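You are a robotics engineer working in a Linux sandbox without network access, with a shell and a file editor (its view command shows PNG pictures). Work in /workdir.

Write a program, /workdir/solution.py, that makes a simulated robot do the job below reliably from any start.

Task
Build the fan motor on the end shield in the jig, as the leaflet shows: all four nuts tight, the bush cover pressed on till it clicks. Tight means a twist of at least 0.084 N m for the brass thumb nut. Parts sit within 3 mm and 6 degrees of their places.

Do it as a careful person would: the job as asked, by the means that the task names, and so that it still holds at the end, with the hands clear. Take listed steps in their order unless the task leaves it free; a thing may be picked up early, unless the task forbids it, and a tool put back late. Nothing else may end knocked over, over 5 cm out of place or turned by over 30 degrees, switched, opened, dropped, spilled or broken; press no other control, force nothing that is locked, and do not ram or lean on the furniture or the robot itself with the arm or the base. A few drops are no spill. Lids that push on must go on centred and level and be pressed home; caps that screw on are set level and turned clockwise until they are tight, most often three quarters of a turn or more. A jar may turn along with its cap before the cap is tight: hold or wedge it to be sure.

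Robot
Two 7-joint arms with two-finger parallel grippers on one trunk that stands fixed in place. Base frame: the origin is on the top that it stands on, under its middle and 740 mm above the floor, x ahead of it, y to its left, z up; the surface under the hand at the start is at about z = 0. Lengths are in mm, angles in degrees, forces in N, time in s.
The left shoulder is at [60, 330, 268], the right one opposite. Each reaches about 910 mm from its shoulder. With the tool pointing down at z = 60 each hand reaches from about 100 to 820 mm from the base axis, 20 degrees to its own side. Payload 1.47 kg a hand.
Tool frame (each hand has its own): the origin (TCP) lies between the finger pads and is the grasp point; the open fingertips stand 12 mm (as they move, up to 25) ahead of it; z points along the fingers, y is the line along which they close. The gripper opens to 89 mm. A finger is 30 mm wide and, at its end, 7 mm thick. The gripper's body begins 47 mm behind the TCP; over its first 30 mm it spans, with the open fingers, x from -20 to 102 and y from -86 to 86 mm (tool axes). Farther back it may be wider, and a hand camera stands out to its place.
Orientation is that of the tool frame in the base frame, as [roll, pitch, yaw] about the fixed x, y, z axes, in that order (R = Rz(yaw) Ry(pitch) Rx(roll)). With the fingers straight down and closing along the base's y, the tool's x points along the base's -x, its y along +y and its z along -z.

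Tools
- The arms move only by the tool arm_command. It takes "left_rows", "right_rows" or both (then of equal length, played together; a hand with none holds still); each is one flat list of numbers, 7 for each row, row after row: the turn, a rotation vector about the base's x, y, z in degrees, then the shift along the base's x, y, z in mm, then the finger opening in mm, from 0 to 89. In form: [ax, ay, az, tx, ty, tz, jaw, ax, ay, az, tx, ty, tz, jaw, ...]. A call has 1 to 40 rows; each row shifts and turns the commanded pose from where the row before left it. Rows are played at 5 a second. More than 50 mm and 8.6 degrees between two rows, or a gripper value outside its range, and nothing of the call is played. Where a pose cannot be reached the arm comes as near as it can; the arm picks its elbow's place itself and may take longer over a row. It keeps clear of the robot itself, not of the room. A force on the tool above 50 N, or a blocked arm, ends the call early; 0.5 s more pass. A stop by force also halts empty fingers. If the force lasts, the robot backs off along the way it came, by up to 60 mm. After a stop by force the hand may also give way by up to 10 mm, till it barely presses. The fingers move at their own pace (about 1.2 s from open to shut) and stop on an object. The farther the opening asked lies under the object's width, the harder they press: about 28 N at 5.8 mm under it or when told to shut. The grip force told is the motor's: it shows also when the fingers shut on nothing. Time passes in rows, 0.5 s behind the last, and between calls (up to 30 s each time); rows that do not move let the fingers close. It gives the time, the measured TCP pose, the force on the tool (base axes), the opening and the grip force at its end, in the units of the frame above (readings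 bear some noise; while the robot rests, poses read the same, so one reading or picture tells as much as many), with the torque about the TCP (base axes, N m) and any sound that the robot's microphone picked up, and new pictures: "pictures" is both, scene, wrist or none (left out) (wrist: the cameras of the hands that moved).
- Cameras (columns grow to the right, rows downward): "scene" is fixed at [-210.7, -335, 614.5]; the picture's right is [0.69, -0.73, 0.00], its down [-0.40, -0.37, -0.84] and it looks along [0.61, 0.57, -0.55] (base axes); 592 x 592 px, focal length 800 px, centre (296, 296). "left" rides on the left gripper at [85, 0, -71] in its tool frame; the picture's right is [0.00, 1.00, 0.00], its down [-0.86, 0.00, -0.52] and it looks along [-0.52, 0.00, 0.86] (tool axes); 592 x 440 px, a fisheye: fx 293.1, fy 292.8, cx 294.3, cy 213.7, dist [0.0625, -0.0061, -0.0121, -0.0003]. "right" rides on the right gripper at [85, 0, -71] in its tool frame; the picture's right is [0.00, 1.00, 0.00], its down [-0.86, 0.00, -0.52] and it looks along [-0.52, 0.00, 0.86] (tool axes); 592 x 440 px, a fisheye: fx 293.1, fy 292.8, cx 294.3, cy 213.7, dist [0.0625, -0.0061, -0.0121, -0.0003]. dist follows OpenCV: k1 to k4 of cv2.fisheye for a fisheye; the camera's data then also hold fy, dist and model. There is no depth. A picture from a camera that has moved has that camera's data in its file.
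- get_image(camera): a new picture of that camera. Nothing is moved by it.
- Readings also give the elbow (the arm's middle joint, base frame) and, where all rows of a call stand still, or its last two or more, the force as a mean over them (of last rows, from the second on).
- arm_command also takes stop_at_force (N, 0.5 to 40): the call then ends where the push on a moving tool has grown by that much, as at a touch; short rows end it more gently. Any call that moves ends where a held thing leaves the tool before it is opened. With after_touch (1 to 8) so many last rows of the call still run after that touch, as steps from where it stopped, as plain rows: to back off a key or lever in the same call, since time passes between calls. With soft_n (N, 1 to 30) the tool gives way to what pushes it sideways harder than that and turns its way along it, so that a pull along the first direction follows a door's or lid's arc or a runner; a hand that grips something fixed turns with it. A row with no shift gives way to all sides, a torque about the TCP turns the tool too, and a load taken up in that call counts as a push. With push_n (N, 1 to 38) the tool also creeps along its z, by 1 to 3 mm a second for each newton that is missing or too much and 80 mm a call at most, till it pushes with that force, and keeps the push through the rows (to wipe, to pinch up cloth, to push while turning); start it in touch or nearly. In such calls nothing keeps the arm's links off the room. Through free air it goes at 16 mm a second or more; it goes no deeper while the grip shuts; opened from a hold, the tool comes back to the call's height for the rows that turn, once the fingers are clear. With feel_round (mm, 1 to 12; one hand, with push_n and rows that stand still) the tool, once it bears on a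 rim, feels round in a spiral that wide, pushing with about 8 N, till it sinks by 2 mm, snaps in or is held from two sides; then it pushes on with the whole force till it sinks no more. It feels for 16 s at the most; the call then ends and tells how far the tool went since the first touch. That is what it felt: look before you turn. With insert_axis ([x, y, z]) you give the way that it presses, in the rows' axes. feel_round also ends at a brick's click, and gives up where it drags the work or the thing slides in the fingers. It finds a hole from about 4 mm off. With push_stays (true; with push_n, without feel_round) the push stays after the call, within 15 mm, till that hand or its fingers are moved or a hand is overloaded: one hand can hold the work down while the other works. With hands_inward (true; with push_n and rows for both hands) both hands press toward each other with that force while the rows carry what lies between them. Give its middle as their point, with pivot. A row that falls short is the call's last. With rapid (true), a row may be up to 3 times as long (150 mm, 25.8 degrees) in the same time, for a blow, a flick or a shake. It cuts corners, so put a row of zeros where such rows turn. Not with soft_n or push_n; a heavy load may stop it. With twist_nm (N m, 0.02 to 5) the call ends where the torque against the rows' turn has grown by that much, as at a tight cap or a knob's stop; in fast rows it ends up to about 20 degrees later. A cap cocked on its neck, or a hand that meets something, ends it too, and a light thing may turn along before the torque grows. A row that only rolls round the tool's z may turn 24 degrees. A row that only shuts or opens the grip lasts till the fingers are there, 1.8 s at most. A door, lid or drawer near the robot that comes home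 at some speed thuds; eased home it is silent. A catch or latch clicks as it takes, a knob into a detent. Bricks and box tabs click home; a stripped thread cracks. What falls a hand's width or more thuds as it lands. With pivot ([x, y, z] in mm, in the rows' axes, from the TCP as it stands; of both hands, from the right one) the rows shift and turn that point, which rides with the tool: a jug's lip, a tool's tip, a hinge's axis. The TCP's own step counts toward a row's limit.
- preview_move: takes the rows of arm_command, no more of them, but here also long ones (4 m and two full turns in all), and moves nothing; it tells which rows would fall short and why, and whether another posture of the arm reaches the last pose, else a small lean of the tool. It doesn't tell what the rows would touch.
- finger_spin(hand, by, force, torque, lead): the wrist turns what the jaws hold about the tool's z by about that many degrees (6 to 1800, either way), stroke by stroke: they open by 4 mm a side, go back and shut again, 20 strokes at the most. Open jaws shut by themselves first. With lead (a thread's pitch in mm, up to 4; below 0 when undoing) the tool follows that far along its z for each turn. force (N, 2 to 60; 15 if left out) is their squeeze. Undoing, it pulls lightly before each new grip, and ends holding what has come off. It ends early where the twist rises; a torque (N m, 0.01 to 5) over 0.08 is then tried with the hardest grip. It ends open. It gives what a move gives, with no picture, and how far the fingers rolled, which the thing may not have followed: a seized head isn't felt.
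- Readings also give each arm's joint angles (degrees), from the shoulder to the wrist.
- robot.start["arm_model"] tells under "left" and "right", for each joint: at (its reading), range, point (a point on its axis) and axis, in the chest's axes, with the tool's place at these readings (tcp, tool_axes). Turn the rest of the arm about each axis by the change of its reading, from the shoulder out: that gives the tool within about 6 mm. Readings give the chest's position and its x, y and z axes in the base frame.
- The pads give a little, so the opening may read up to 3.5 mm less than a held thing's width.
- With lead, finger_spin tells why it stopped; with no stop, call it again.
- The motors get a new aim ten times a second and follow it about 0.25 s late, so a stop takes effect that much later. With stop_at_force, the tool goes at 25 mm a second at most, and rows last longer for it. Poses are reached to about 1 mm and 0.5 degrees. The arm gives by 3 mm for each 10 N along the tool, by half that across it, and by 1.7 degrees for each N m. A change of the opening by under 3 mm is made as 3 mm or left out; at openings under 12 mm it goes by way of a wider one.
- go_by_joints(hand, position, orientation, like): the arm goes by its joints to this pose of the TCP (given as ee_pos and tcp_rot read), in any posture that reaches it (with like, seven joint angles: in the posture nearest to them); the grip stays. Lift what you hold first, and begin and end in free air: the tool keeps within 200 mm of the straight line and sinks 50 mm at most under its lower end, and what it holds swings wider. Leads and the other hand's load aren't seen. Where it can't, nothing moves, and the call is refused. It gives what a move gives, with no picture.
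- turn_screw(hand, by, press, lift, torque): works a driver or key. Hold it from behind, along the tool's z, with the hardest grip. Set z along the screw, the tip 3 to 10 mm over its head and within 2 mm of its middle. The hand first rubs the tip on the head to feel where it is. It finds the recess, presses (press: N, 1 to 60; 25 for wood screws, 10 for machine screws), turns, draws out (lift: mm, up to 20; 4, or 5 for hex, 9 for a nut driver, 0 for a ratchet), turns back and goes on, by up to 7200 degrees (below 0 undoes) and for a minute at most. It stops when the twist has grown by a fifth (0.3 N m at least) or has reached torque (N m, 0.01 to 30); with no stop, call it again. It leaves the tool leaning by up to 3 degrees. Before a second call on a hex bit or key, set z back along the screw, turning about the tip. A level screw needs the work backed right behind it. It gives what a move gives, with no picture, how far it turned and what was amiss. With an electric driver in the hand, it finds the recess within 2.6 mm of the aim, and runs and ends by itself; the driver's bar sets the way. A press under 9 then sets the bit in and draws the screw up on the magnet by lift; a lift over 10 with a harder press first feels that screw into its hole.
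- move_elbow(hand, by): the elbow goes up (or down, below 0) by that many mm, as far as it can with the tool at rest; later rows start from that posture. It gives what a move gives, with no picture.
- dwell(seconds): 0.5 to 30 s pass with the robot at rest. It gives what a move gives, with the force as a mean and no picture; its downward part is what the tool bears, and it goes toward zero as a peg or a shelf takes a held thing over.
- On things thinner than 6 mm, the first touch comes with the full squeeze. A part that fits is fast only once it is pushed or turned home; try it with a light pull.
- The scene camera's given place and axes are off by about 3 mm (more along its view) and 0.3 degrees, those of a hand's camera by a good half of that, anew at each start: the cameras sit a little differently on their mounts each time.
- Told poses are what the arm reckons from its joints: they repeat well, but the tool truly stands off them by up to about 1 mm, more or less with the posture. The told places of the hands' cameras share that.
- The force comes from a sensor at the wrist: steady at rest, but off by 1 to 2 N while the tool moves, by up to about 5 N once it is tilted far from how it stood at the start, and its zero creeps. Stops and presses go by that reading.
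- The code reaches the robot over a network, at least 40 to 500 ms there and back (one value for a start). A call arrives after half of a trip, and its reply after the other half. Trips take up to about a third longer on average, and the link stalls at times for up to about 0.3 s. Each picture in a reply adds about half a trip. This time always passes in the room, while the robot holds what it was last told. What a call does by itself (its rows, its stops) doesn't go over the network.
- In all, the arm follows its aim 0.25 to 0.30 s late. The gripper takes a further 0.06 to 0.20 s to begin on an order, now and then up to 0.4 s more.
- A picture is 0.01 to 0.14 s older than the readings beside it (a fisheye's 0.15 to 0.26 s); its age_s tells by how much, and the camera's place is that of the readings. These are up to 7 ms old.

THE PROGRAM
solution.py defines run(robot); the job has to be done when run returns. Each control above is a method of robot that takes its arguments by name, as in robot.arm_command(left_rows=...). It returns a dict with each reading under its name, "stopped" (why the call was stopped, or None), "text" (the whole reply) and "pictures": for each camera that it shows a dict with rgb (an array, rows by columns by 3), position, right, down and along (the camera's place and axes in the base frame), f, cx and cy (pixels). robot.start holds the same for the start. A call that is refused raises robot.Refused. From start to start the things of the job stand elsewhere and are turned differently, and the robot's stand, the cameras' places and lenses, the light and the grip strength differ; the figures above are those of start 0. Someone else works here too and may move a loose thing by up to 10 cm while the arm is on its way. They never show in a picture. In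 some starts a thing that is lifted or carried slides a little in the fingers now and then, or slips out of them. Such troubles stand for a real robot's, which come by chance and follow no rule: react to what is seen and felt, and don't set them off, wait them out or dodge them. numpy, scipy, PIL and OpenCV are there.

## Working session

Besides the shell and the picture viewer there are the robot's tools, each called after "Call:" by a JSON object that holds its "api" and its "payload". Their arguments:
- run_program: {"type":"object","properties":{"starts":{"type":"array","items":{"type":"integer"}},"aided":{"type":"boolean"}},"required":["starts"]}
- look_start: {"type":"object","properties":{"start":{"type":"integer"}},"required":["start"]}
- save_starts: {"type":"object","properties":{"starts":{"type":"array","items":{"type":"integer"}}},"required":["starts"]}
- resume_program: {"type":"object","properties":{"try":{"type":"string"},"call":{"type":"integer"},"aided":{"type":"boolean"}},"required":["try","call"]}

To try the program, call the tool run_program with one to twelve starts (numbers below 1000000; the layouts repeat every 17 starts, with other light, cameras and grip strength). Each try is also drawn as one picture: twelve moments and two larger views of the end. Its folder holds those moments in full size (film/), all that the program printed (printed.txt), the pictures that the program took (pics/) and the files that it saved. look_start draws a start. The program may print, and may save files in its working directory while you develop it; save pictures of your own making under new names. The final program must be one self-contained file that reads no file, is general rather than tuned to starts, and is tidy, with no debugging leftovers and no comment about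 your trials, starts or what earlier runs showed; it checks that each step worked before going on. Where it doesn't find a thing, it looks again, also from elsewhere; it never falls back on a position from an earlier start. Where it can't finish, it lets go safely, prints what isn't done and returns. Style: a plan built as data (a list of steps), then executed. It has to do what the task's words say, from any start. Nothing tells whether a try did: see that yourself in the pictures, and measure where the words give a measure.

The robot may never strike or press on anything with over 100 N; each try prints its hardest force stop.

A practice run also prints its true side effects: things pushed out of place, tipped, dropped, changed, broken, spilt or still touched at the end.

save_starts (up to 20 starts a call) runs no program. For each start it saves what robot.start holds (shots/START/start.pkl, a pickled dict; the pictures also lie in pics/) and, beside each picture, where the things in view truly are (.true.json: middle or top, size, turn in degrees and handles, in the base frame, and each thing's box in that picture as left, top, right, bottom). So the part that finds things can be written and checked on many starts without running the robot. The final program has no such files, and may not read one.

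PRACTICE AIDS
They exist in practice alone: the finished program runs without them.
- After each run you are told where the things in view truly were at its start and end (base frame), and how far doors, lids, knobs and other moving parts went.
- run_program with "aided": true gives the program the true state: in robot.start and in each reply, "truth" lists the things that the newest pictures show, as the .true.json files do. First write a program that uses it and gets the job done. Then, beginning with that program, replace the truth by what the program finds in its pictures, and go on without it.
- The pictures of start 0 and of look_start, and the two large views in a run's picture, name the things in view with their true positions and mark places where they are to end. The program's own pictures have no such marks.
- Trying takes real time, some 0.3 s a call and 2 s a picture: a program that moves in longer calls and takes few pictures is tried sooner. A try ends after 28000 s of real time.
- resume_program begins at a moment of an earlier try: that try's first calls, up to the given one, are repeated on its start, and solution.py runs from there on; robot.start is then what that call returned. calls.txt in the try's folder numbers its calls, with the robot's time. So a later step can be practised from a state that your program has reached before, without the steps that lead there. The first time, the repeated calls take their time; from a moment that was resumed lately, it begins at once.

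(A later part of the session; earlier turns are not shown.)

```bash
cd /workdir; for s in 3 10 14; do echo "=== $s"; ls runs/048_start$s; grep -n "" runs/048_start$s/log.txt | cut -c1-220 | head -120; done
```

```text
=== 3
calls.txt
film
film.png
log.txt
meta.pkl
pics
printed.txt
solution.py
1:  . 1 1s r 2r j88 [462.7   3.8 345.1] F [ 0.2 -0.2  0.1] w 88.8 0.1 e12/-8
2:  . 2 4s r go_by_joints [ 320.4 -260.7  339.4] F [ 0.2 -0.3 -0.1] w 88.8 0.1 e0/1
3:  . 3 6s l 2r j88 [418.4 426.  344.5] F [ 0.2 -0.2  0.1] w 88.8 0.1 e13/-27
4:  . 4 10s l go_by_joints [320.6 259.7 340. ] F [0.2 0.2 0. ] w 88.8 0.1 e0/-1
5:  . 5 11s l go_by_joints [259.6 -16.4 299.9] F [ 0.4 -0.2 -0.1] w 88.8 0.1 e1/-4
6:  . 6 12s l 2r j88 picture=wrist [259.9 -16.1 300. ] F [ 0.4 -0.2 -0.2] w 88.8 0.0 e1/-3
7:  . 7 14s l go_by_joints [380.6 244.4 299.5] F [ 0.4 -0.7 -0.4] w 88.8 0.1 e0/-1
8:  . 8 15s l 2r j88 picture=wrist [381.  244.  299.9] F [ 0.4 -0.3 -0.1] w 88.8 0.1 e0/-1
9:  . 9 17s r go_by_joints [260.2  16.8 300.5] F [ 0.  -0.1 -0.1] w 88.8 0.1 e2/4
10:  . 10 18s r 2r j88 picture=wrist [260.1  16.8 300.2] F [ 0.2  0.  -0.1] w 88.8 0.0 e2/4
11:  . 11 20s r go_by_joints [ 380.9 -244.2  299.7] F [ 0.3  0.2 -0.2] w 88.8 0.0 e0/1
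12:  . 12 21s r 2r j88 picture=wrist [ 380.9 -244.2  300.4] F [ 0.2  0.  -0.1] w 88.8 0.0 e0/1
13:  . 14 29s l go_by_joints [381.4 244.6 300.3] F [-0.1 -0.2  0.1] w 88.8 0.0 e0/-1
14:  . 15 31s l go_by_joints [333.7 443.8 320. ] F [-0.3 -0.3 -0.1] w 88.8 0.1 e-1/3
15:  . 16 32s l go_by_joints [189.5 555.3 339.9] F [-0.1 -0.1 -0.1] w 88.8 0.2 e-1/5
16:  . 18 34s r go_by_joints [ 380.8 -244.3  300.5] F [-0.1  0.  -0.2] w 88.8 0.1 e0/1
17:  . 19 36s r go_by_joints [ 243.2 -513.7  339.8] F [ 0.3 -0.1 -0.2] w 88.8 0.1 e-1/-6
18:  . 22 38s l go_by_joints [330.4 519.2 299.5] F [ 0.  -0.2 -0.1] w 88.8 0.1 e1/-2
19:  . 23 40s l go_by_joints [330.7 519.4 299.9] F [-0.5 -0.3 -0.1] w 88.8 0.0 e1/-3
20:  . 24 41s l 2r j88 picture=wrist [330.6 519.4 299.9] F [-0.3 -0.3  0. ] w 88.8 0.1 e1/-3
21:  . 27 42s l go_by_joints [331.  519.7 300.1] F [-0.2 -0.2  0.2] w 88.8 0.0 e0/-2
22:  . 28 44s l go_by_joints [364.8 339.7 237.6] F [-0.2 -0.3 -0.1] w 88.8 0.0 e-0/1
23:  . 29 46s l go_by_joints [299.3 185.2 175. ] F [0.  0.1 0.2] w 88.8 0.0 e0/-1
24:  . 30 47s l 2r j88 picture=wrist [299.8 185.5 175.3] F [ 0.  -0.1  0. ] w 88.8 0.2 e0/-0
25:  . 33 50s l go_by_joints [299.9 185.5 175.1] F [ 0.  -0.1  0.1] w 88.8 0.1 e1/-2
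26:  . 34 51s l 2r j88 picture=wrist [300.  185.5 175.2] F [-0.1 -0.3  0. ] w 88.8 0.0 e1/-2
27:  . 37 53s l go_by_joints [299.5 185.3 174.8] F [0.  0.1 0. ] w 88.8 0.2 e2/-8
28:  . 38 54s l 2r j88 picture=wrist [299.5 185.2 174.8] F [0.  0.1 0.3] w 88.8 0.0 e2/-8
29:CAL left [-1.4  1.2  1.6]
30:  . 40 58s l go_by_joints [321.5 397.3 258.1] F [-0.4  0.3 -0.4] w 88.8 0.0 e0/-0
31:  . 41 60s l go_by_joints [190.2 555.5 340.7] F [ 0.  -0.2 -0.1] w 88.8 0.1 e-1/7
32:  . 44 61s r 3r j88 [ 330.5 -519.2  299.8] F [ 0.1  0.2 -0.1] w 88.8 0.1 e3/9
33:  . 45 62s r go_by_joints [ 330.6 -519.1  299.5] F [-0.2  0.  -0.3] w 88.8 0.1 e-0/-2
34:  . 46 63s r 2r j88 picture=wrist [ 330.6 -519.3  299.6] F [ 0.1 -0.1 -0.3] w 88.8 0.0 e-0/-2
35:  . 49 65s r go_by_joints [ 330.7 -519.4  299.7] F [-0.1  0.1 -0.1] w 88.8 0.1 e1/1
36:  . 50 67s r go_by_joints [ 473.1 -329.7  257.9] F [-0.2 -0.2 -0.3] w 88.8 0.1 e0/0
37:  . 51 69s r go_by_joints [465.1 -42.7 216.5] F [0.1 0.2 0.1] w 88.8 0.0 e1/0
38:  . 52 71s r go_by_joints [251.9 216.7 175.1] F [-0.1 -0.2 -0.1] w 88.8 0.1 e0/-0
39:  . 53 72s r 2r j88 picture=wrist [251.6 217.5 175. ] F [ 0.2  0.  -0.4] w 88.8 0.1 e0/-0
40:  . 56 75s r go_by_joints [251.7 217.5 175.1] F [ 0.2  0.1 -0.2] w 88.8 0.1 e1/-1
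41:  . 57 76s r 2r j88 picture=wrist [251.6 217.5 175.2] F [-0.3  0.1 -0.1] w 88.8 0.0 e1/-1
42:  . 58 preview r ['right hand would fall short: row 7, 8, 9, 10, 11, 12 (row 7: the arm would meet the other arm; short by 8.0 mm and 7.0 degrees; another posture of the arm reaches the last pose)']
43:  . 59 preview r ['right hand would fall short: row 7, 8, 9, 10, 11, 12 (row 7: the arm would meet the other arm; short by 8.0 mm and 6.0 degrees; another posture of the arm reaches the last pose)']
44:  . 62 78s r go_by_joints [228.5 151.4 175.4] F [-0.2  0.2 -0.1] w 88.8 0.0 e3/-3
45:  . 63 80s r go_by_joints [205.4  85.1 174.8] F [ 0.2  0.1 -0.2] w 88.8 0.1 e6/1
46:  . 64 81s r 2r j88 picture=wrist [205.4  85.3 174.8] F [ 0.   0.2 -0.1] w 88.8 0.0 e6/1
47:CAL right [ 0.9 -1.1  0.1]
48:SURVEY jig [249.5 214.3   0. ] -0.1 missing []
49:STEP 0 bush call 64 t 81 real 272
50:  . 65 preview r ['right hand would fall short: row 9, 10, 11, 12, 13, 14, 15, 16, 17, 18, 19, 20, 21, 22, 23, 24, 25, 26, 27, 28, 29, 30, 31, 32, 33, 34, 35, 36 (row 9: the arm would meet the other arm; short by 15.0
51:  . 66 preview r ['right hand would fall short: row 10, 11, 12 (row 10: the arm would meet the other arm; short by 14.0 mm and 2.0 degrees; no clear posture reaches the last pose from here; it does with the tool turne
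52:  . 67 preview r ['right hand would fall short: row 10, 11, 12 (row 10: the arm would meet the other arm; short by 14.0 mm and 2.0 degrees; no clear posture reaches the last pose from here; it does with the tool turne
53:  . 68 preview r ['right hand would fall short: row 9, 10, 11, 12 (row 9: the arm would meet the other arm; short by 6.0 mm and 1.0 degrees; no clear posture reaches the last pose from here; it does with the tool turn
54:  . 69 preview r ['right hand would fall short: row 6, 7, 8, 9, 10, 11, 12, 13, 14, 15, 16, 17, 18, 19, 20, 21, 22, 23, 24, 25, 26, 27, 28, 29, 30, 31, 32, 33, 34, 35, 36 (row 6: the arm would meet the other arm; shor
55:  . 70 preview r ['right hand would fall short: row 8, 9, 10, 11, 12, 13, 14, 15, 16, 17, 18, 19, 20, 21, 22, 23, 24, 25, 26, 27, 28, 29, 30, 31, 32, 33, 34, 35, 36 (row 8: the arm would meet the other arm; short by 4
56:  . 71 preview r ['right hand would fall short: row 9, 10, 11, 12 (row 9: the arm would meet the other arm; short by 6.0 mm and 1.0 degrees; no clear posture reaches the last pose from here; it does with the tool turn
57:  . 72 preview r ['right hand would fall short: row 9, 10, 11, 12 (row 9: the arm would meet the other arm; short by 9.0 mm and 2.0 degrees; no clear posture reaches the last pose from here; it does with the tool turn
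58:  . 73 preview r ['right hand would fall short: row 6, 7, 8, 9, 10, 11, 12, 13, 14, 15, 16, 17, 18, 19, 20, 21, 22, 23, 24, 25, 26, 27, 28, 29, 30, 31, 32, 33, 34, 35, 36 (row 6: the arm would meet the other arm; shor
59:  . 74 preview r ['right hand would fall short: row 6, 7, 8, 9, 10, 11, 12, 13, 14, 15, 16, 17, 18, 19, 20, 21, 22, 23, 24, 25, 26, 27, 28, 29, 30, 31, 32, 33, 34, 35, 36 (row 6: the arm would meet the other arm; shor
60:  . 75 preview r ['right hand would fall short: row 6, 7, 8, 9, 10, 11, 12, 13, 14, 15, 16, 17, 18, 19, 20, 21, 22, 23, 24, 25, 26, 27, 28, 29, 30, 31, 32, 33, 34, 35, 36 (row 6: the arm would meet the other arm; shor
61:  . 76 preview r ['right hand would fall short: row 8, 9, 10, 11, 12 (row 8: the arm would meet the other arm; short by 5.0 mm and 1.0 degrees; no clear posture reaches the last pose from here; it does with the tool t
62:  . 77 preview r ['right hand would fall short: row 8, 9, 10, 11, 12 (row 8: the arm would meet the other arm; short by 6.0 mm and 1.0 degrees; no clear posture reaches the last pose from here; it does with the tool t
63:  . 78 preview r ['right hand would fall short: row 9, 10, 11, 12 (row 9: the arm would meet the other arm; short by 14.0 mm and 5.0 degrees; no clear posture reaches the last pose from here; it does with the tool tur
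64:  . 79 preview r ['right hand would fall short: row 10, 11, 12 (row 10: the arm would meet the other arm; short by 14.0 mm and 1.0 degrees; another posture of the arm reaches the last pose)']
65:  . 80 preview r ['right hand would fall short: row 11, 12 (row 11: the arm would meet the other arm; short by 11.0 mm and 1.0 degrees; another posture of the arm reaches the last pose)']
66:  . 82 120s r go_by_joints [ 401.2 -252.2  257.2] F [0.1 0.2 0.2] w 88.8 0.1 e-0/-1
67:  . 83 122s r go_by_joints [ 243.8 -514.   340. ] F [ 0.1  0.3 -0.1] w 88.8 0.1 e-1/-5
68:  . 86 124s l 1r j27 [190.6 555.3 340.4] F [-0.1 -0.1 -0.3] w 27.5 0.1 e-1/6
69:  . 88 126s l go_by_joints [264.5 366.9 241.5] F [-0.3  0.   0. ] w 27.5 0.1 e-0/1
70:  . 89 128s l go_by_joints [180.2 232.6 144.6] F [-0.4 -0.1  0.2] w 27.5 0.1 e-1/7
71:  . 90 130s l 2r j27 [178.9 232.  143.6] F [-0.6  0.   0. ] w 27.5 0.1 e-8/40
72:  . 91 131s l 2r j27 [179.3 232.3  69.1] F [-0.8 -0.1  0.2] w 27.5 0.0 e-40/130
73:  . 92 132s l 2r j27 picture=wrist [179.2 232.3  69.3] F [-0.7  0.1  0.1] w 27.5 0.1 e-40/130
74: INSPECT bush@[174.7 232.    6.4] ax[0.0, 0.0, 1.0] yaw-0 -> bush@[175.7 231.2   6.4] ax[0.0, 0.0, 1.0] yaw0 score 0.79 TRUE [175.0, 231.0, 7.0] yaw -97.0 tilt 0 z [0.0, 13.0]
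75: TAKE l SHIFT bush@[175.7 231.2   6.4] ax[0.0, 0.0, 1.0] yaw0 [ -41.  151.   32. -139.   10.] > [-58. 281.  32.   0.  10.]
76:  . 93 136s l move_elbow by=200 [179.2 232.3  69.3] F [-0.7  0.  -0.1] w 27.5 0.0 e-40/130 left hand out of reach, approached as far as the arm can: row 1
77:  . 95 137s l 3r j27 [179.  232.2 168.6] F [-0.4  0.2 -0.4] w 27.5 0.0 e-28/155
78:  . 96 138s l 2r j27 [179.8 232.  168.4] F [-0.5  0.3  0. ] w 27.5 0.0 e-19/119
79:  . 97 139s l 1r j27 [180.9 230.8 168.9] F [-0.2 -0.1 -0.4] w 27.5 0.0 e-19/120
80:  . 98 140s l 2r j27 [181.4 231.1 169. ] F [-0.4  0.3  0.1] w 27.5 0.0 e-28/154
81:  . 99 141s l 3r j27 [180.9 231.2  69.3] F [-0.7  0.2  0. ] w 27.5 0.1 e-40/130
82:  . 100 144s l 10r j27 stop_at=5 [174.1 230.7  32. ] F [-0.7  0.   0. ] w 27.5 0.0 e-70/199
83:  . 101 145s l 1r j0 [174.1 230.7  32. ] F [-0.6  0.   0.2] w 15.9 27.6 e-70/199
84:  . 102 146s l 3r j0 [174.1 230.7  32. ] F [-0.7  0.   0.1] w 15.9 27.8 e-70/199
85:  . 103 148s l 5r j0 [180.5 230.8  69. ] F [-0.8  0.1 -0.6] w 15.9 28.0 e-60/208
86:  . 104 149s l move_elbow by=200 [180.3 230.8  68.8] F [-0.6  0.1 -0.3] w 15.9 27.9 e-37/119 left hand out of reach, approached as far as the arm can: row 1
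87:  . 106 151s l 3r j0 [180.4 230.6 162.1] F [-0.6  0.3 -0.4] w 15.9 28.3 e-27/144
88:  . 107 152s l 2r j0 [181.1 230.9 162.2] F [-0.2 -0.3 -0.5] w 15.9 28.5 e-19/112
89:  . 108 155s l go_by_joints [208.6  91.  161.5] F [-0.3 -0.1 -0.7] w 15.9 28.0 e2/-5
90:  . 109 156s l 2r j0 [208.3  91.  162.6] F [-0.3  0.  -0.1] w 15.9 27.7 e2/-6
91:  . 110 157s l 3r j0 [208.6  91.3  62.7] F [-0.1 -0.2 -0.4] w 15.9 28.2 e2/-4
92:  . 111 159s l 5r j0 stop_at=4 [208.6  91.2  39.8] F [-0.1 -0.4 -0.4] w 15.9 28.1 e2/-3
93:  . 112 162s l 16r j0 stop_at=2 [209.   90.8  32.2] F [ 0.2 -0.1 -0.2] w 15.9 28.7 e2/-3 TOUCH
94:  . 113 163s l 1r j27 [209.   90.8  32.1] F [ 0.4  0.  -0.4] w 26.7 0.1 e2/-3
95:  . 114 165s l 6r j27 [208.4  91.5  76.7] F [ 0.1  0.  -0.3] w 26.7 0.0 e2/-5
96:  . 118 167s l 2r j27 [208.3  91.7  77. ] F [-0.4  0.1 -0.5] w 26.7 0.0 e3/-6
97:  . 119 168s l 1r j27 [207.7  92.4  68.1] F [-0.4 -0.3 -0.3] w 26.7 0.1 e3/-5
98:  . 120 168s l 2r j27 picture=wrist [207.7  92.4  68.3] F [-0.4 -0.2 -0.2] w 26.7 0.0 e3/-6
99: INSPECT bush@[208.1  92.1   6.4] ax[0.0, -0.0, 1.0] yaw-148 -> bush@[208.1  92.1   6.4] ax[0.0, -0.0, 1.0] yaw-148 score 0.76 TRUE [208.0, 92.0, 7.0] yaw 25.0 tilt 0 z [0.0, 13.0]
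100: TAKE l use bush@[208.1  92.1   6.4] ax[0.0, -0.0, 1.0] yaw-148 [-58. 280.  31.   0.   0.] > [-31. 222.  56.  31.   0.]
101:  . 122 173s l 10r j27 stop_at=5 [207.5  92.5  31.5] F [-0.6 -0.3  0. ] w 26.7 0.0 e4/-3
102:  . 123 174s l 1r j0 [207.5  92.5  31.4] F [-0.5 -0.3 -0.2] w 15.9 27.5 e4/-3
103:  . 124 176s l 3r j0 [207.5  92.5  31.4] F [-0.6 -0.3 -0.2] w 15.9 27.5 e4/-3
104:  . 125 177s l 5r j0 [207.6  92.2  68.4] F [-0.2  0.2 -0.3] w 15.9 27.8 e4/-6
105:  . 127 178s l 2r j0 [206.5  93.4 118.8] F [-0.3 -0.2 -0.7] w 15.9 27.9 e4/-8
106:  . 128 180s l go_by_joints [230.7 214.3 146.5] F [-0.4 -0.2 -0.3] w 15.9 28.1 e0/-1
107:  . 129 181s l 2r j0 picture=wrist [231.5 214.4 146.5] F [0.  0.3 0. ] w 15.9 27.7 e0/0
108:   fit bush share 0.60 [0. 0. 1.] turn 0.0
109: LOAD shift [0. 0. 0.] lean 0.0 bush@[232.2 214.3 121.5] ax[0.0, 0.0, 1.0] yaw-90 TRUE [232.0, 214.0, 122.0] yaw 82.0 tilt 0 z [115.0, 128.0]
110:   fit 16 share 0.77 [1.  0.1 0. ] turn 0.0
111:  . 130 182s l 1r j0 [249.7 214.9 146.3] F [-0.2  0.  -0.8] w 15.9 27.6 e-1/4
112:  . 131 187s l 17r j0 stop_at=4 [249.2 214.3  64.6] F [-0.1 -0.1 -0.3] w 15.9 27.5 e-1/2
113:  . 132 189s l 8r j0 stop_at=4 [250.1 213.8  58.7] F [-0.4 -0.1  0.2] w 15.9 28.2 e-1/1 TOUCH
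114:  . 133 196s l 3r j0 push_n=20 feel_ro=2.5 [248.6 213.3  54.4] F [-1.1  0.7  0.8] w 15.7 28.4 e1/-3 the left tool went since the first touch: [-1.4, -0.4, -4.3] stopped in row 3 (left hand): it sank and bears again, 
115: INSERTED True height -2.0 off [-1.1 -0.6 -2. ]
116:  . 134 197s l 1r j21 [248.8 213.2  54.4] F [-0.4  0.1  0.1] w 21.6 0.0 e1/-2
117:  . 135 199s l 3r j21 [248.9 213.2  71.7] F [-0.2  0.1 -0.4] w 21.6 0.0 e1/-2
118:  . 136 200s l 1r j12 [249.1 213.   72. ] F [-0.3  0.1 -0.1] w 11.6 0.1 e1/-3
119:  . 137 203s l 11r j12 stop_at=4 [249.4 213.   62.7] F [-0.6  0.2  1. ] w 11.9 0.1 e1/-2 TOUCH
120:  . 138 205s l 6r j12 push_n=25 [251.1 212.5  61.5] F [-6.9  4.7 24.7] w 12.7 2.6 e1/-4
=== 10
calls.txt
film
film.png
log.txt
meta.pkl
pics
printed.txt
solution.py
1:  . 1 1s r 1r j88 [462.9   5.9 345. ] F [-0.2  0.2  0.2] w 88.7 0.1 e11/-7
2:  . 2 5s r go_by_joints [ 320.4 -260.5  340.1] F [-0.2  0.4  0.3] w 88.7 0.1 e0/2
3:  . 3 6s l 2r j88 [391.7 492.8 344.5] F [0.4 0.1 0.1] w 88.7 0.1 e17/-38
4:  . 4 10s l go_by_joints [320.9 260.5 339.8] F [0.2 0.3 0. ] w 88.7 0.0 e1/-4
5:  . 5 11s l go_by_joints [259.9 -16.5 300.1] F [-0.2  0.6  0.1] w 88.7 0.1 e2/-4
6:  . 6 12s l 2r j88 picture=wrist [260.2 -16.1 300.1] F [-0.2  0.6  0. ] w 88.7 0.0 e1/-4
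7:  . 7 14s l go_by_joints [381.3 244.4 299.8] F [0.  0.7 0.1] w 88.7 0.1 e0/-0
8:  . 8 15s l 2r j88 picture=wrist [381.3 243.7 299.7] F [0.  0.8 0. ] w 88.7 0.0 e0/-1
9:  . 9 17s r go_by_joints [259.6  16.7 299.9] F [-0.3  0.4  0.3] w 88.7 0.0 e2/4
10:  . 10 18s r 2r j88 picture=wrist [260.   16.2 300.1] F [-0.4  0.3  0.3] w 88.7 0.1 e1/4
11:  . 11 20s r go_by_joints [ 380.5 -244.   299.9] F [-0.2 -0.1  0.2] w 88.7 0.0 e0/0
12:  . 12 21s r 2r j88 picture=wrist [ 381.4 -244.   299.9] F [-0.2  0.   0.6] w 88.7 0.1 e0/1
13:  . 14 29s l go_by_joints [381.7 243.4 299.9] F [ 0.4 -0.4  0.3] w 88.7 0.1 e0/-1
14:  . 15 31s l go_by_joints [333.2 444.5 319.9] F [0.4 0.1 0.4] w 88.7 0.1 e-1/4
15:  . 16 32s l go_by_joints [189.5 555.1 339.9] F [0.3 0.  0.1] w 88.7 0.0 e-1/7
16:  . 18 34s r go_by_joints [ 381.6 -243.5  300.1] F [0.  0.  0.3] w 88.7 0.0 e0/1
17:  . 19 35s r go_by_joints [ 333.7 -443.6  320.3] F [-0.1  0.   0.4] w 88.7 0.0 e-1/-3
18:  . 20 37s r go_by_joints [ 189.9 -555.   339.5] F [-0.1  0.2  0.2] w 88.7 0.0 e-1/-6
19:  . 23 39s l go_by_joints [329.3 519.7 300.1] F [-0.1 -0.1 -0.1] w 88.7 0.0 e0/-2
20:  . 24 41s l go_by_joints [330.1 519.6 300.1] F [ 0.3  0.6 -0.2] w 88.7 0.1 e0/-2
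21:  . 25 42s l 2r j88 picture=wrist [330.1 519.6 300. ] F [ 0.2  0.6 -0.2] w 88.7 0.1 e0/-2
22:  . 28 44s l go_by_joints [330.2 519.4 300.6] F [-0.1 -0.2  0. ] w 88.7 0.1 e0/-1
< truncated lines 162-214 >
...12 push_n=25 [251.  116.1  60.8] F [-6.4  8.4 25.5] w 12.7 2.4 e1/-1
76:  . 91 162s l 10r j12 [250.7 116.  130.9] F [ 0.3 -0.3 -0.2] w 11.6 0.0 e1/-3
77:  . 92 163s l 2r j12 [251.3 115.7 140.1] F [ 0.3 -0.4 -0.2] w 11.6 0.0 e1/-2
78:PROBE 2 bar felt ring call 92
79:  . 94 164s l 1r j39 [251.2 115.7 139.9] F [ 0.3 -0.4 -0.1] w 38.8 0.0 e1/-3
80:  . 96 165s l 1r j39 [251.2 115.5 139.8] F [ 0.2 -0.1 -0.2] w 38.8 0.1 e2/-6
81:  . 97 167s l go_by_joints [372.4 334.9 105.1] F [0.2 0.  0. ] w 38.8 0.1 e-0/1
82:  . 98 168s l 1r j39 [372.6 334.6  80.8] F [ 0.1 -0.4  0.1] w 38.8 0.1 e-0/0
83:  . 99 169s l 2r j39 picture=wrist [372.6 334.5  81.2] F [ 0.2 -0.2  0.1] w 38.8 0.1 e-0/0
84: INSPECT felt ring@[372.1 333.9  22.9] ax[0.0, 0.0, 1.0] yaw-0 -> felt ring@[369.1 333.8  22.9] ax[0.0, 0.0, 1.0] yaw-0 score 0.91 TRUE [370.0, 334.0, 23.0] yaw -90.0 tilt 0 z [20.0, 26.0]
85:  . 102 171s l go_by_joints [369.3 334.2  81.2] F [ 0.2 -0.2 -0.2] w 38.8 0.1 e-1/1
86:  . 103 172s l 2r j39 picture=wrist [369.3 334.2  81.1] F [ 0.2 -0.2 -0.2] w 38.8 0.0 e-1/1
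87: INSPECT felt ring@[369.1 333.8  22.9] ax[0.0, 0.0, 1.0] yaw-0 -> felt ring@[368.9 334.   22.9] ax[0.0, 0.0, 1.0] yaw-0 score 0.99 TRUE [370.0, 334.0, 23.0] yaw -90.0 tilt 0 z [20.0, 26.0]
88: TAKE l use felt ring@[368.9 334.   22.9] ax[0.0, 0.0, 1.0] yaw-0 [  1. 309.  44.  -1.   0.] > [-49. 287.  53. -42.   0.]
89:  . 105 175s l 10r j39 stop_at=5 [369.1 334.3  43.3] F [ 0.2 -0.3  0. ] w 38.8 0.1 e-1/1
90:  . 106 176s l 1r j25 [369.3 334.   44.7] F [-1.3 -0.6  3.5] w 23.9 8.2 e-1/1
91:  . 107 177s l 3r j25 [369.1 334.2  44.4] F [ 0.3 -0.1  0. ] w 28.3 1.3 e-1/1 stopped in row 2 (left hand): the held thing left the tool; the commanded pose is now the measured one
92:  . 108 178s l 3r j25 [369.2 334.1  44.6] F [ 0.3 -0.1  0.3] w 25.6 4.0 e-1/1 stopped in row 3 (left hand): the held thing left the tool; the commanded pose is now the measured one
93:  . 109 180s l 3r j25 [369.2 334.1  44.6] F [ 0.3 -0.1  0.2] w 25.3 2.5 e-1/1
94:  . 110 181s l 5r j25 [368.3 334.2  81.1] F [-0.3  0.  -0.2] w 25.3 2.1 e-1/1
95:  . 113 184s l go_by_joints [368.1 301.2 163.2] F [ 0.4 -0.1 -0.4] w 25.3 1.8 e-0/1
96:  . 114 188s l 17r j25 stop_at=4 [368.3 301.2  62.3] F [ 0.1 -0.1  0.1] w 25.3 1.5 e-0/0
97:  . 115 190s l 1r j35 [368.2 301.2  62.2] F [0.1 0.  0. ] w 34.8 0.1 e-0/0
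98:  . 116 192s l 10r j35 [368.  301.2 162.2] F [ 0.4 -0.2  0. ] w 34.8 0.1 e-1/2
99: FELL felt ring jig[119. 186.  11.] tilt 0
100:  . 118 194s l 1r j88 [368.2 301.2 162. ] F [ 0.3 -0.1  0. ] w 88.3 0.1 e-1/2
101:  . 120 196s l go_by_joints [264.7 111.1 175.4] F [ 0.1 -0.2  0. ] w 88.3 0.1 e0/-0
102:  . 121 197s l 2r j88 picture=wrist [265.  111.2 175.2] F [ 0.1 -0.1  0.1] w 88.3 0.0 e0/-1
103:  . 124 200s l go_by_joints [265.1 111.  175.4] F [ 0.2  0.  -0.3] w 88.3 0.1 e1/-3
104:  . 125 201s l 2r j88 picture=wrist [265.  110.9 175.4] F [ 0.4  0.  -0.4] w 88.3 0.1 e1/-3
105:  . 128 204s l go_by_joints [264.9 111.  175. ] F [-0.1 -0.2  0.1] w 88.3 0.0 e3/-9
106:  . 129 205s l 2r j88 picture=wrist [264.9 111.  175. ] F [-0.1 -0.2  0. ] w 88.3 0.1 e3/-9
107:  . 131 207s l go_by_joints [338.9 362.8 257.5] F [0.3 0.  0. ] w 88.3 0.0 e0/-1
108:  . 132 209s l go_by_joints [190.  555.7 340.2] F [ 0.6 -0.3 -0.4] w 88.3 0.1 e-1/8
109:  . 135 211s r go_by_joints [ 377.1 -432.8  284.4] F [-0.5  0.2  0.2] w 88.7 0.0 e-0/-1
110:  . 136 214s r go_by_joints [ 432.6 -166.7  230.4] F [-0.4  0.2 -0.1] w 88.7 0.0 e1/1
111:  . 137 216s r go_by_joints [258.7 106.  174.9] F [-0.6  0.2 -0.1] w 88.7 0.0 e3/-2
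112:  . 138 217s r 2r j88 picture=wrist [258.8 106.1 174.9] F [-0.7  0.4 -0.1] w 88.7 0.1 e3/-2
113:  . 141 220s r go_by_joints [258.6 106.5 175.5] F [-0.5  0.1  0.2] w 88.7 0.1 e8/-4 OFF [ 66.   5.   0. 120.  -0.  55.   0.] [ 57.   5.   8. 120.  -1.  55.   1.]
114:  . 142 221s r 2r j88 picture=wrist [258.6 106.4 175.4] F [-0.5  0.1  0.2] w 88.7 0.2 e8/-4
115:  . 145 224s r go_by_joints [258.8 106.3 175.1] F [-0.6  0.   0. ] w 88.7 0.1 e5/-2
116:  . 146 225s r 2r j88 picture=wrist [258.8 106.4 175.1] F [-0.6  0.1  0. ] w 88.7 0.0 e5/-2
117:  . 148 231s r go_by_joints [ 433.2 -168.7  230.8] F [-0.4  0.   0. ] w 88.7 0.1 e-0/-0
118:  . 149 234s r go_by_joints [ 377.2 -433.4  285.4] F [-0.4  0.3  0.2] w 88.7 0.0 e-0/-1
119:  . 150 236s r go_by_joints [ 189.9 -554.8  339.4] F [-0.2  0.2  0.6] w 88.7 0.1 e-1/-7
120:  . 153 237s l go_by_joints [311.2 475.9 257.4] F [ 0.1 -0.1 -0.3] w 88.3 0.0 e-0/2
=== 14
calls.txt
film
film.png
log.txt
meta.pkl
pics
printed.txt
solution.py
1:  . 1 1s r 2r j88 [386.2  62.6 344.4] F [0.1 0.  0. ] w 88.8 0.1 e5/-2
2:  . 2 4s r go_by_joints [ 320.6 -260.5  339.7] F [-0.3  0.5 -0.1] w 88.8 0.1 e0/3
3:  . 3 6s l 3r j88 [402.5 498.7 345.7] F [0.  0.5 0.7] w 88.8 0.0 e32/-67
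4:  . 4 9s l go_by_joints [320.4 260.2 340.2] F [ 0.3  0.4 -0.1] w 88.8 0.0 e0/-2
5:  . 5 11s l go_by_joints [259.8 -16.8 299.4] F [0.3 0.5 0.1] w 88.8 0.1 e2/-4
6:  . 6 12s l 2r j88 picture=wrist [260.3 -16.4 299.7] F [0.2 0.5 0.1] w 88.8 0.0 e2/-5
7:  . 7 14s l go_by_joints [381.  244.3 299.6] F [0.2 0.  0.3] w 88.8 0.0 e0/-1
8:  . 8 15s l 2r j88 picture=wrist [381.1 243.8 299.6] F [0.3 0.  0.1] w 88.8 0.0 e0/-1
9:  . 9 17s r go_by_joints [259.6  16.7 300.1] F [ 0.  -0.1  0.1] w 88.8 0.2 e2/5
10:  . 10 18s r 2r j88 picture=wrist [260.   16.3 300.1] F [-0.1 -0.3  0.2] w 88.8 0.1 e2/5
11:  . 11 20s r go_by_joints [ 381.5 -243.4  300. ] F [ 0.1 -0.1 -0.1] w 88.8 0.0 e0/1
12:  . 12 22s r 2r j88 picture=wrist [ 381.5 -244.4  299.8] F [ 0.2 -0.1  0.1] w 88.8 0.1 e0/-0
13:  . 14 29s l go_by_joints [381.3 243.6 299.2] F [-0.2  0.   0. ] w 88.8 0.1 e0/-1
14:  . 15 32s l go_by_joints [334.5 442.6 319.5] F [ 0.1  0.2 -0.1] w 88.8 0.0 e-1/2
15:  . 16 33s l go_by_joints [189.6 554.8 340.2] F [ 0.2 -0.1  0.2] w 88.8 0.0 e-1/6
16:  . 18 34s r go_by_joints [ 381.6 -244.9  300.1] F [0.1 0.  0. ] w 88.8 0.0 e0/0
17:  . 19 36s r 3r j88 [ 311.8 -262.9  339.7] F [ 0.2 -0.2  0.2] w 88.8 0.1 e0/2
18:  . 22 39s l go_by_joints [329.6 519.4 299.8] F [ 0.2  0.  -0.3] w 88.8 0.0 e0/-1
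19:  . 23 40s l go_by_joints [329.4 519.6 299.5] F [0.3 0.2 0. ] w 88.8 0.0 e0/-1
20:  . 24 42s l 2r j88 picture=wrist [330.4 519.5 300.2] F [0.1 0.2 0.2] w 88.8 0.2 e0/-1
21:  . 27 43s l go_by_joints [330.  520.  300.1] F [0.  0.7 0.3] w 88.8 0.0 e0/-0
22:  . 28 45s l go_by_joints [374.3 346.3 237.7] F [0.2 0.2 0. ] w 88.8 0.0 e-0/0
23:  . 29 46s l go_by_joints [321.6 184.  174.9] F [0.2 0.1 0.3] w 88.8 0.1 e-0/0
24:  . 30 47s l 2r j88 picture=wrist [322.  184.3 174.9] F [0.3 0.3 0.2] w 88.8 0.1 e-0/0
25:  . 33 50s l go_by_joints [322.2 184.5 174.6] F [-0.1  0.1  0.2] w 88.8 0.0 e1/-3
26:  . 34 51s l 2r j88 picture=wrist [322.3 184.6 174.6] F [-0.1  0.   0.5] w 88.8 0.1 e1/-3
27:  . 37 54s l go_by_joints [322.3 184.2 175. ] F [ 0.4  0.3 -0.1] w 88.8 0.0 e-0/1
28:  . 38 55s l 2r j88 picture=wrist [322.3 184.2 175. ] F [0.3 0.2 0.2] w 88.8 0.1 e-0/1
29:CAL left [-0.1 -0.4 -0.3]
30:  . 40 58s l go_by_joints [329.5 404.8 257.7] F [-0.3  0.5  0.5] w 88.8 0.2 e-0/0
31:  . 41 60s l go_by_joints [190.1 555.6 340.1] F [-0.2  0.1  0.2] w 88.8 0.0 e-1/6
32:  . 44 61s r 1r j88 [ 311.9 -262.6  299.8] F [-0.1 -0.2  0. ] w 88.8 0.1 e0/2
33:  . 45 63s r go_by_joints [ 311.8 -262.   300.5] F [ 0.4 -0.4 -0.1] w 88.8 0.0 e0/3
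34:  . 46 64s r 2r j88 picture=wrist [ 311.8 -262.   300.5] F [ 0.1 -0.3  0. ] w 88.8 0.0 e0/3
35:  . 49 65s r go_by_joints [ 312.2 -261.6  300.9] F [-0.1  0.  -0.2] w 88.8 0.1 e1/3
36:  . 50 67s r go_by_joints [ 375.8 -141.   258.5] F [ 0.2 -0.1  0. ] w 88.8 0.0 e-0/-1
37:  . 51 69s r go_by_joints [385.5  13.6 217.1] F [ 0.2 -0.1 -0.1] w 88.8 0.0 e4/-0
38:  . 52 70s r go_by_joints [328.2 183.5 174.6] F [-0.1  0.   0.1] w 88.8 0.0 e1/-1
39:  . 53 72s r 2r j88 picture=wrist [328.1 184.  174.8] F [ 0.2 -0.1  0.2] w 88.8 0.0 e1/-1
40:  . 56 75s r go_by_joints [328.5 184.3 175.2] F [ 0.  -0.2  0.2] w 88.8 0.0 e3/-5
41:  . 57 76s r 2r j88 picture=wrist [328.5 184.4 175.1] F [-0.1 -0.3 -0.1] w 88.8 0.0 e3/-5
42:  . 60 79s r go_by_joints [328.6 184.1 174.7] F [ 0.  -0.2  0.2] w 88.8 0.0 e4/-6
43:  . 61 80s r 2r j88 picture=wrist [328.4 184.2 174.6] F [-0.2 -0.2  0. ] w 88.8 0.1 e4/-6
44:CAL right [ 1.8  0.  -3.3]
45:SURVEY jig [327.7 186.6   0. ] -45.0 missing []
46:STEP 0 bush call 61 t 80 real 278
47:  . 63 110s r 1r j88 [328.1 184.2 198.6] F [ 0.   0.  -0.1] w 88.8 0.2 e4/-6
48:  . 64 112s r go_by_joints [385.9  13.8 245.8] F [ 0.1 -0.3  0.1] w 88.8 0.0 e-4/0
49:  . 65 114s r go_by_joints [ 374.6 -141.1  292.8] F [-0.1 -0.2  0.1] w 88.8 0.0 e1/1
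50:  . 66 116s r go_by_joints [ 310.9 -262.2  340. ] F [ 0.3 -0.3 -0.2] w 88.8 0.3 e-0/-3
51:  . 69 117s l 1r j27 [190.3 554.9 340.1] F [-0.1  0.   0.3] w 26.9 0.1 e-1/7
52:  . 71 119s l go_by_joints [336.1 482.7 248.7] F [0.  0.2 0.1] w 26.9 0.0 e1/-2
53:  . 72 121s l go_by_joints [430.7 319.  158.3] F [-0.2  0.4 -0.1] w 26.9 0.0 e0/-1
54:  . 73 122s l go_by_joints [418.5  99.9  67.1] F [-0.3  0.  -0.2] w 26.9 0.2 e1/0
55:  . 74 124s l 2r j27 picture=wrist [419.4  99.   67.8] F [0.2 0.2 0.2] w 26.9 0.0 e1/1
56: INSPECT bush@[419.4  99.5   6.4] ax[0.0, 0.0, 1.0] yaw-0 -> bush@[419.1  99.    6.4] ax[0.0, 0.0, 1.0] yaw0 score 0.83 TRUE [419.0, 100.0, 7.0] yaw 74.0 tilt 0 z [0.0, 13.0]
57: TAKE l use bush@[419.1  99.    6.4] ax[0.0, 0.0, 1.0] yaw0 [-33. 427.  31.  18.  -0.] > [-28. 304.  56. -17.   0.]
58:  . 76 129s l 10r j27 stop_at=5 [419.4  97.9  31.5] F [ 0.1 -0.1  0.4] w 26.9 0.0 e1/2
59:  . 77 130s l 1r j0 [419.3  98.8  31.7] F [0.2 0.1 0.3] w 16.0 27.7 e1/1
60:  . 78 131s l 3r j0 [419.3  98.8  31.6] F [0.1 0.2 0.2] w 16.0 27.9 e1/1
61:  . 79 133s l 5r j0 [419.   98.3  68. ] F [ 0.1  0.4 -0.2] w 16.0 27.8 e2/1
62:  . 81 134s l 2r j0 [418.6  98.2 118.7] F [-0.2 -0.1 -0.1] w 16.0 27.5 e2/-0
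63:  . 82 135s l go_by_joints [369.2 151.7 132.6] F [ 0.1 -0.4 -0.5] w 16.0 27.9 e0/0
64:  . 83 137s l go_by_joints [315.4 199.6 146.2] F [ 0.5  0.  -0.4] w 16.0 27.7 e0/-1
65:  . 84 138s l 2r j0 picture=wrist [315.9 199.2 146.4] F [ 0.2 -0.2 -0.4] w 16.0 27.8 e0/-0
66:   fit bush share 0.75 [-0.   0.   1.4] turn 0.0
67: LOAD shift [0. 0. 0.] lean -0.0 bush@[315.7 199.4 121.2] ax[-0.0, -0.0, 1.0] yaw-135 TRUE [316.0, 199.0, 121.0] yaw 44.0 tilt 0 z [115.0, 128.0]
68:   fit 16 share 0.78 [0.5 0.3 0. ] turn 0.3
69:  . 85 139s l 1r j0 [328.2 186.4 146.3] F [ 0.1  0.5 -0.3] w 16.0 27.8 e1/-2
70:  . 86 143s l 17r j0 stop_at=4 [328.3 186.6  64.9] F [ 0.4  0.3 -0.3] w 16.0 26.7 e1/-1
71:  . 87 144s l 8r j0 stop_at=4 [328.4 186.6  58.7] F [0.3 0.4 0.4] w 16.0 27.5 e1/-2 TOUCH
72:  . 88 151s l 3r j0 push_n=20 feel_ro=2.5 [328.8 187.7  56.3] F [-0.6  0.6  0.5] w 16.0 28.0 e-0/1 the left tool went since the first touch: [0.3, 1.4, -2.4] stopped in row 3 (left hand): it sank and bears again, or i
73: INSERTED True height -0.3 off [ 0.1  0.  -0.3]
74:  . 89 153s l 1r j21 [329.  187.7  56.3] F [0.2 0.6 0.1] w 20.7 0.1 e-0/1
75:  . 90 154s l 2r j21 [328.9 187.8  71.6] F [0.2 0.4 0.1] w 20.7 0.0 e-0/0
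76:  . 91 155s l 1r j12 [329.2 187.7  71.8] F [ 0.4  0.2 -0.1] w 12.0 0.0 e-0/1
77:  . 92 158s l 11r j12 stop_at=4 [329.6 187.2  62.9] F [0.2 0.5 0.7] w 12.0 0.1 e-0/0 TOUCH
78:  . 93 160s l 6r j12 push_n=25 [332.5 187.4  61.1] F [-2.8  6.2 20.8] w 2.8 0.0 e0/0
79:  . 94 163s l 10r j12 [329.  187.4 130.1] F [ 0.  -0.1  0. ] w 11.5 0.0 e0/1
80:  . 95 164s l 2r j12 [332.4 187.6 140.4] F [ 0.3  0.1 -0.3] w 11.5 0.2 e0/-0
81:PROBE 6 bar washer call 95
82:  . 98 165s l 1r j33 [332.3 187.5 140.2] F [ 0.1  0.  -0.4] w 32.5 0.0 e0/-1
83:  . 100 166s l 1r j33 [332.3 187.2 140. ] F [ 0.1  0.3 -0.4] w 32.5 0.0 e2/-4
84:  . 101 168s l go_by_joints [429.7 189.8 134.3] F [-0.2  0.2  0.4] w 32.5 0.1 e0/0
85:  . 102 169s l go_by_joints [529.2 213.4 127.5] F [ 0.1  0.  -0.2] w 32.5 0.0 e-3/-2
86:  . 103 170s l 2r j33 [528.6 213.2  78.1] F [0.5 0.4 0. ] w 32.5 0.1 e-3/-3
87:  . 104 171s l 2r j33 picture=wrist [528.6 213.2  78. ] F [0.6 0.3 0.1] w 32.5 0.1 e-3/-3
88: INSPECT washer@[528.8 213.4  21.5] ax[0.0, 0.0, 1.0] yaw-45 -> washer@[529.1 218.7  21.5] ax[0.0, 0.0, 1.0] yaw-45 score 0.75 TRUE [530.0, 219.0, 22.0] yaw -135.0 tilt 0 z [20.0, 23.0]
89:  . 107 174s l go_by_joints [528.9 218.5  78. ] F [0.4 0.1 0.1] w 32.5 0.1 e3/4
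90:  . 108 175s l 2r j33 picture=wrist [528.8 218.8  77.8] F [ 0.3  0.1 -0.2] w 32.5 0.1 e3/4
91: INSPECT washer@[529.1 218.7  21.5] ax[0.0, 0.0, 1.0] yaw-45 -> washer@[529.4 219.   21.5] ax[0.0, 0.0, 1.0] yaw-45 score 0.76 TRUE [530.0, 219.0, 22.0] yaw -135.0 tilt 0 z [20.0, 23.0]
92: TAKE l use washer@[529.4 219.   21.5] ax[0.0, 0.0, 1.0] yaw-45 [-13. 482.  44. -77.   0.] > [-28. 304. 101. -17.   0.]
93:  . 110 177s l 9r j33 stop_at=5 [528.9 218.7  43.9] F [0.3 0.3 0.4] w 32.5 0.1 e3/5
94:  . 111 179s l 1r j0 [528.8 218.7  43.8] F [0.2 0.3 0.4] w 20.4 27.3 e3/5
95:  . 112 180s l 3r j0 [528.8 218.7  43.9] F [0.2 0.2 0.3] w 20.4 27.5 e3/5
96:  . 113 182s l 5r j0 [528.8 217.9  78.1] F [0.  0.1 0. ] w 20.4 28.3 e3/5
97:  . 116 184s l go_by_joints [544.4 234.2 136.4] F [0.6 0.  0.1] w 20.4 28.2 e1/2
98:  . 117 189s l 17r j0 stop_at=4 [544.1 233.8  35.9] F [0.4 0.4 0. ] w 20.4 28.7 e2/3
99:  . 118 190s l 1r j29 [544.1 233.8  35.9] F [0.1 0.4 0.2] w 29.7 0.1 e2/3
100:  . 119 192s l 10r j29 [544.2 234.2 135.7] F [ 0.1 -0.1  0. ] w 29.7 0.1 e3/3
101: FELL washer jig[119. 186.  10.] tilt 0
102:  . 121 194s l 1r j88 [544.3 234.2 135.4] F [0.2 0.1 0.2] w 87.9 0.0 e3/3
103:  . 123 196s l go_by_joints [441.  188.1 155. ] F [ 0.   0.3 -0.2] w 87.9 0.0 e7/-4
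104:  . 124 197s l go_by_joints [338.1 171.8 175. ] F [0.2 0.4 0.1] w 87.9 0.2 e0/-0
105:  . 125 198s l 2r j88 picture=wrist [338.4 171.9 174.9] F [0.  0.4 0. ] w 87.9 0.1 e0/-0
106:  . 128 201s l go_by_joints [338.5 172.  174.6] F [ 0.3  0.1 -0.1] w 87.9 0.2 e-0/1
107:  . 129 202s l 2r j88 picture=wrist [338.5 172.  174.6] F [0.4 0.1 0. ] w 87.9 0.0 e-0/1
108:  . 132 204s l go_by_joints [338.3 172.1 174.7] F [ 0.   0.5 -0.1] w 87.9 0.0 e0/0
109:  . 133 206s l 2r j88 picture=wrist [338.3 172.  174.7] F [0.  0.5 0. ] w 87.9 0.1 e0/0
110:  . 135 207s l go_by_joints [339.4 406.1 258.1] F [ 0.2 -0.3 -0.1] w 87.9 0.1 e0/0
111:  . 136 209s l go_by_joints [189.2 555.3 340.4] F [-0.2 -0.1  0.3] w 87.9 0.1 e-1/7
112:  . 139 211s r go_by_joints [ 376.  -144.7  284.7] F [ 0.2 -0.7 -0.2] w 88.8 0.0 e1/1
113:  . 140 213s r go_by_joints [388.4  10.3 230.1] F [ 0.  -0.6  0. ] w 88.8 0.0 e5/-0
114:  . 141 214s r go_by_joints [336.7 179.2 174.9] F [ 0.  -0.3 -0.3] w 88.8 0.1 e1/-1
115:  . 142 216s r 2r j88 picture=wrist [336.8 179.7 175.4] F [ 0.  -0.5  0. ] w 88.8 0.2 e1/-2
116:  . 145 219s r go_by_joints [337.2 179.2 175.1] F [-0.2 -0.5 -0.2] w 88.8 0.0 e2/-3
117:  . 146 220s r 2r j88 picture=wrist [337.3 179.2 175. ] F [-0.1 -0.3 -0.1] w 88.8 0.0 e2/-3
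118:  . 149 223s r go_by_joints [337.  180.1 175.2] F [ 0.  -0.4 -0.3] w 88.8 0.0 e3/-4
119:  . 150 224s r 2r j88 picture=wrist [337.2 179.9 175. ] F [ 0.1 -0.6 -0.1] w 88.8 0.1 e3/-4
120:  . 152 230s r 1r j88 [336.9 180.  199.7] F [-0.2 -0.3 -0.1] w 88.8 0.0 e3/-5
```

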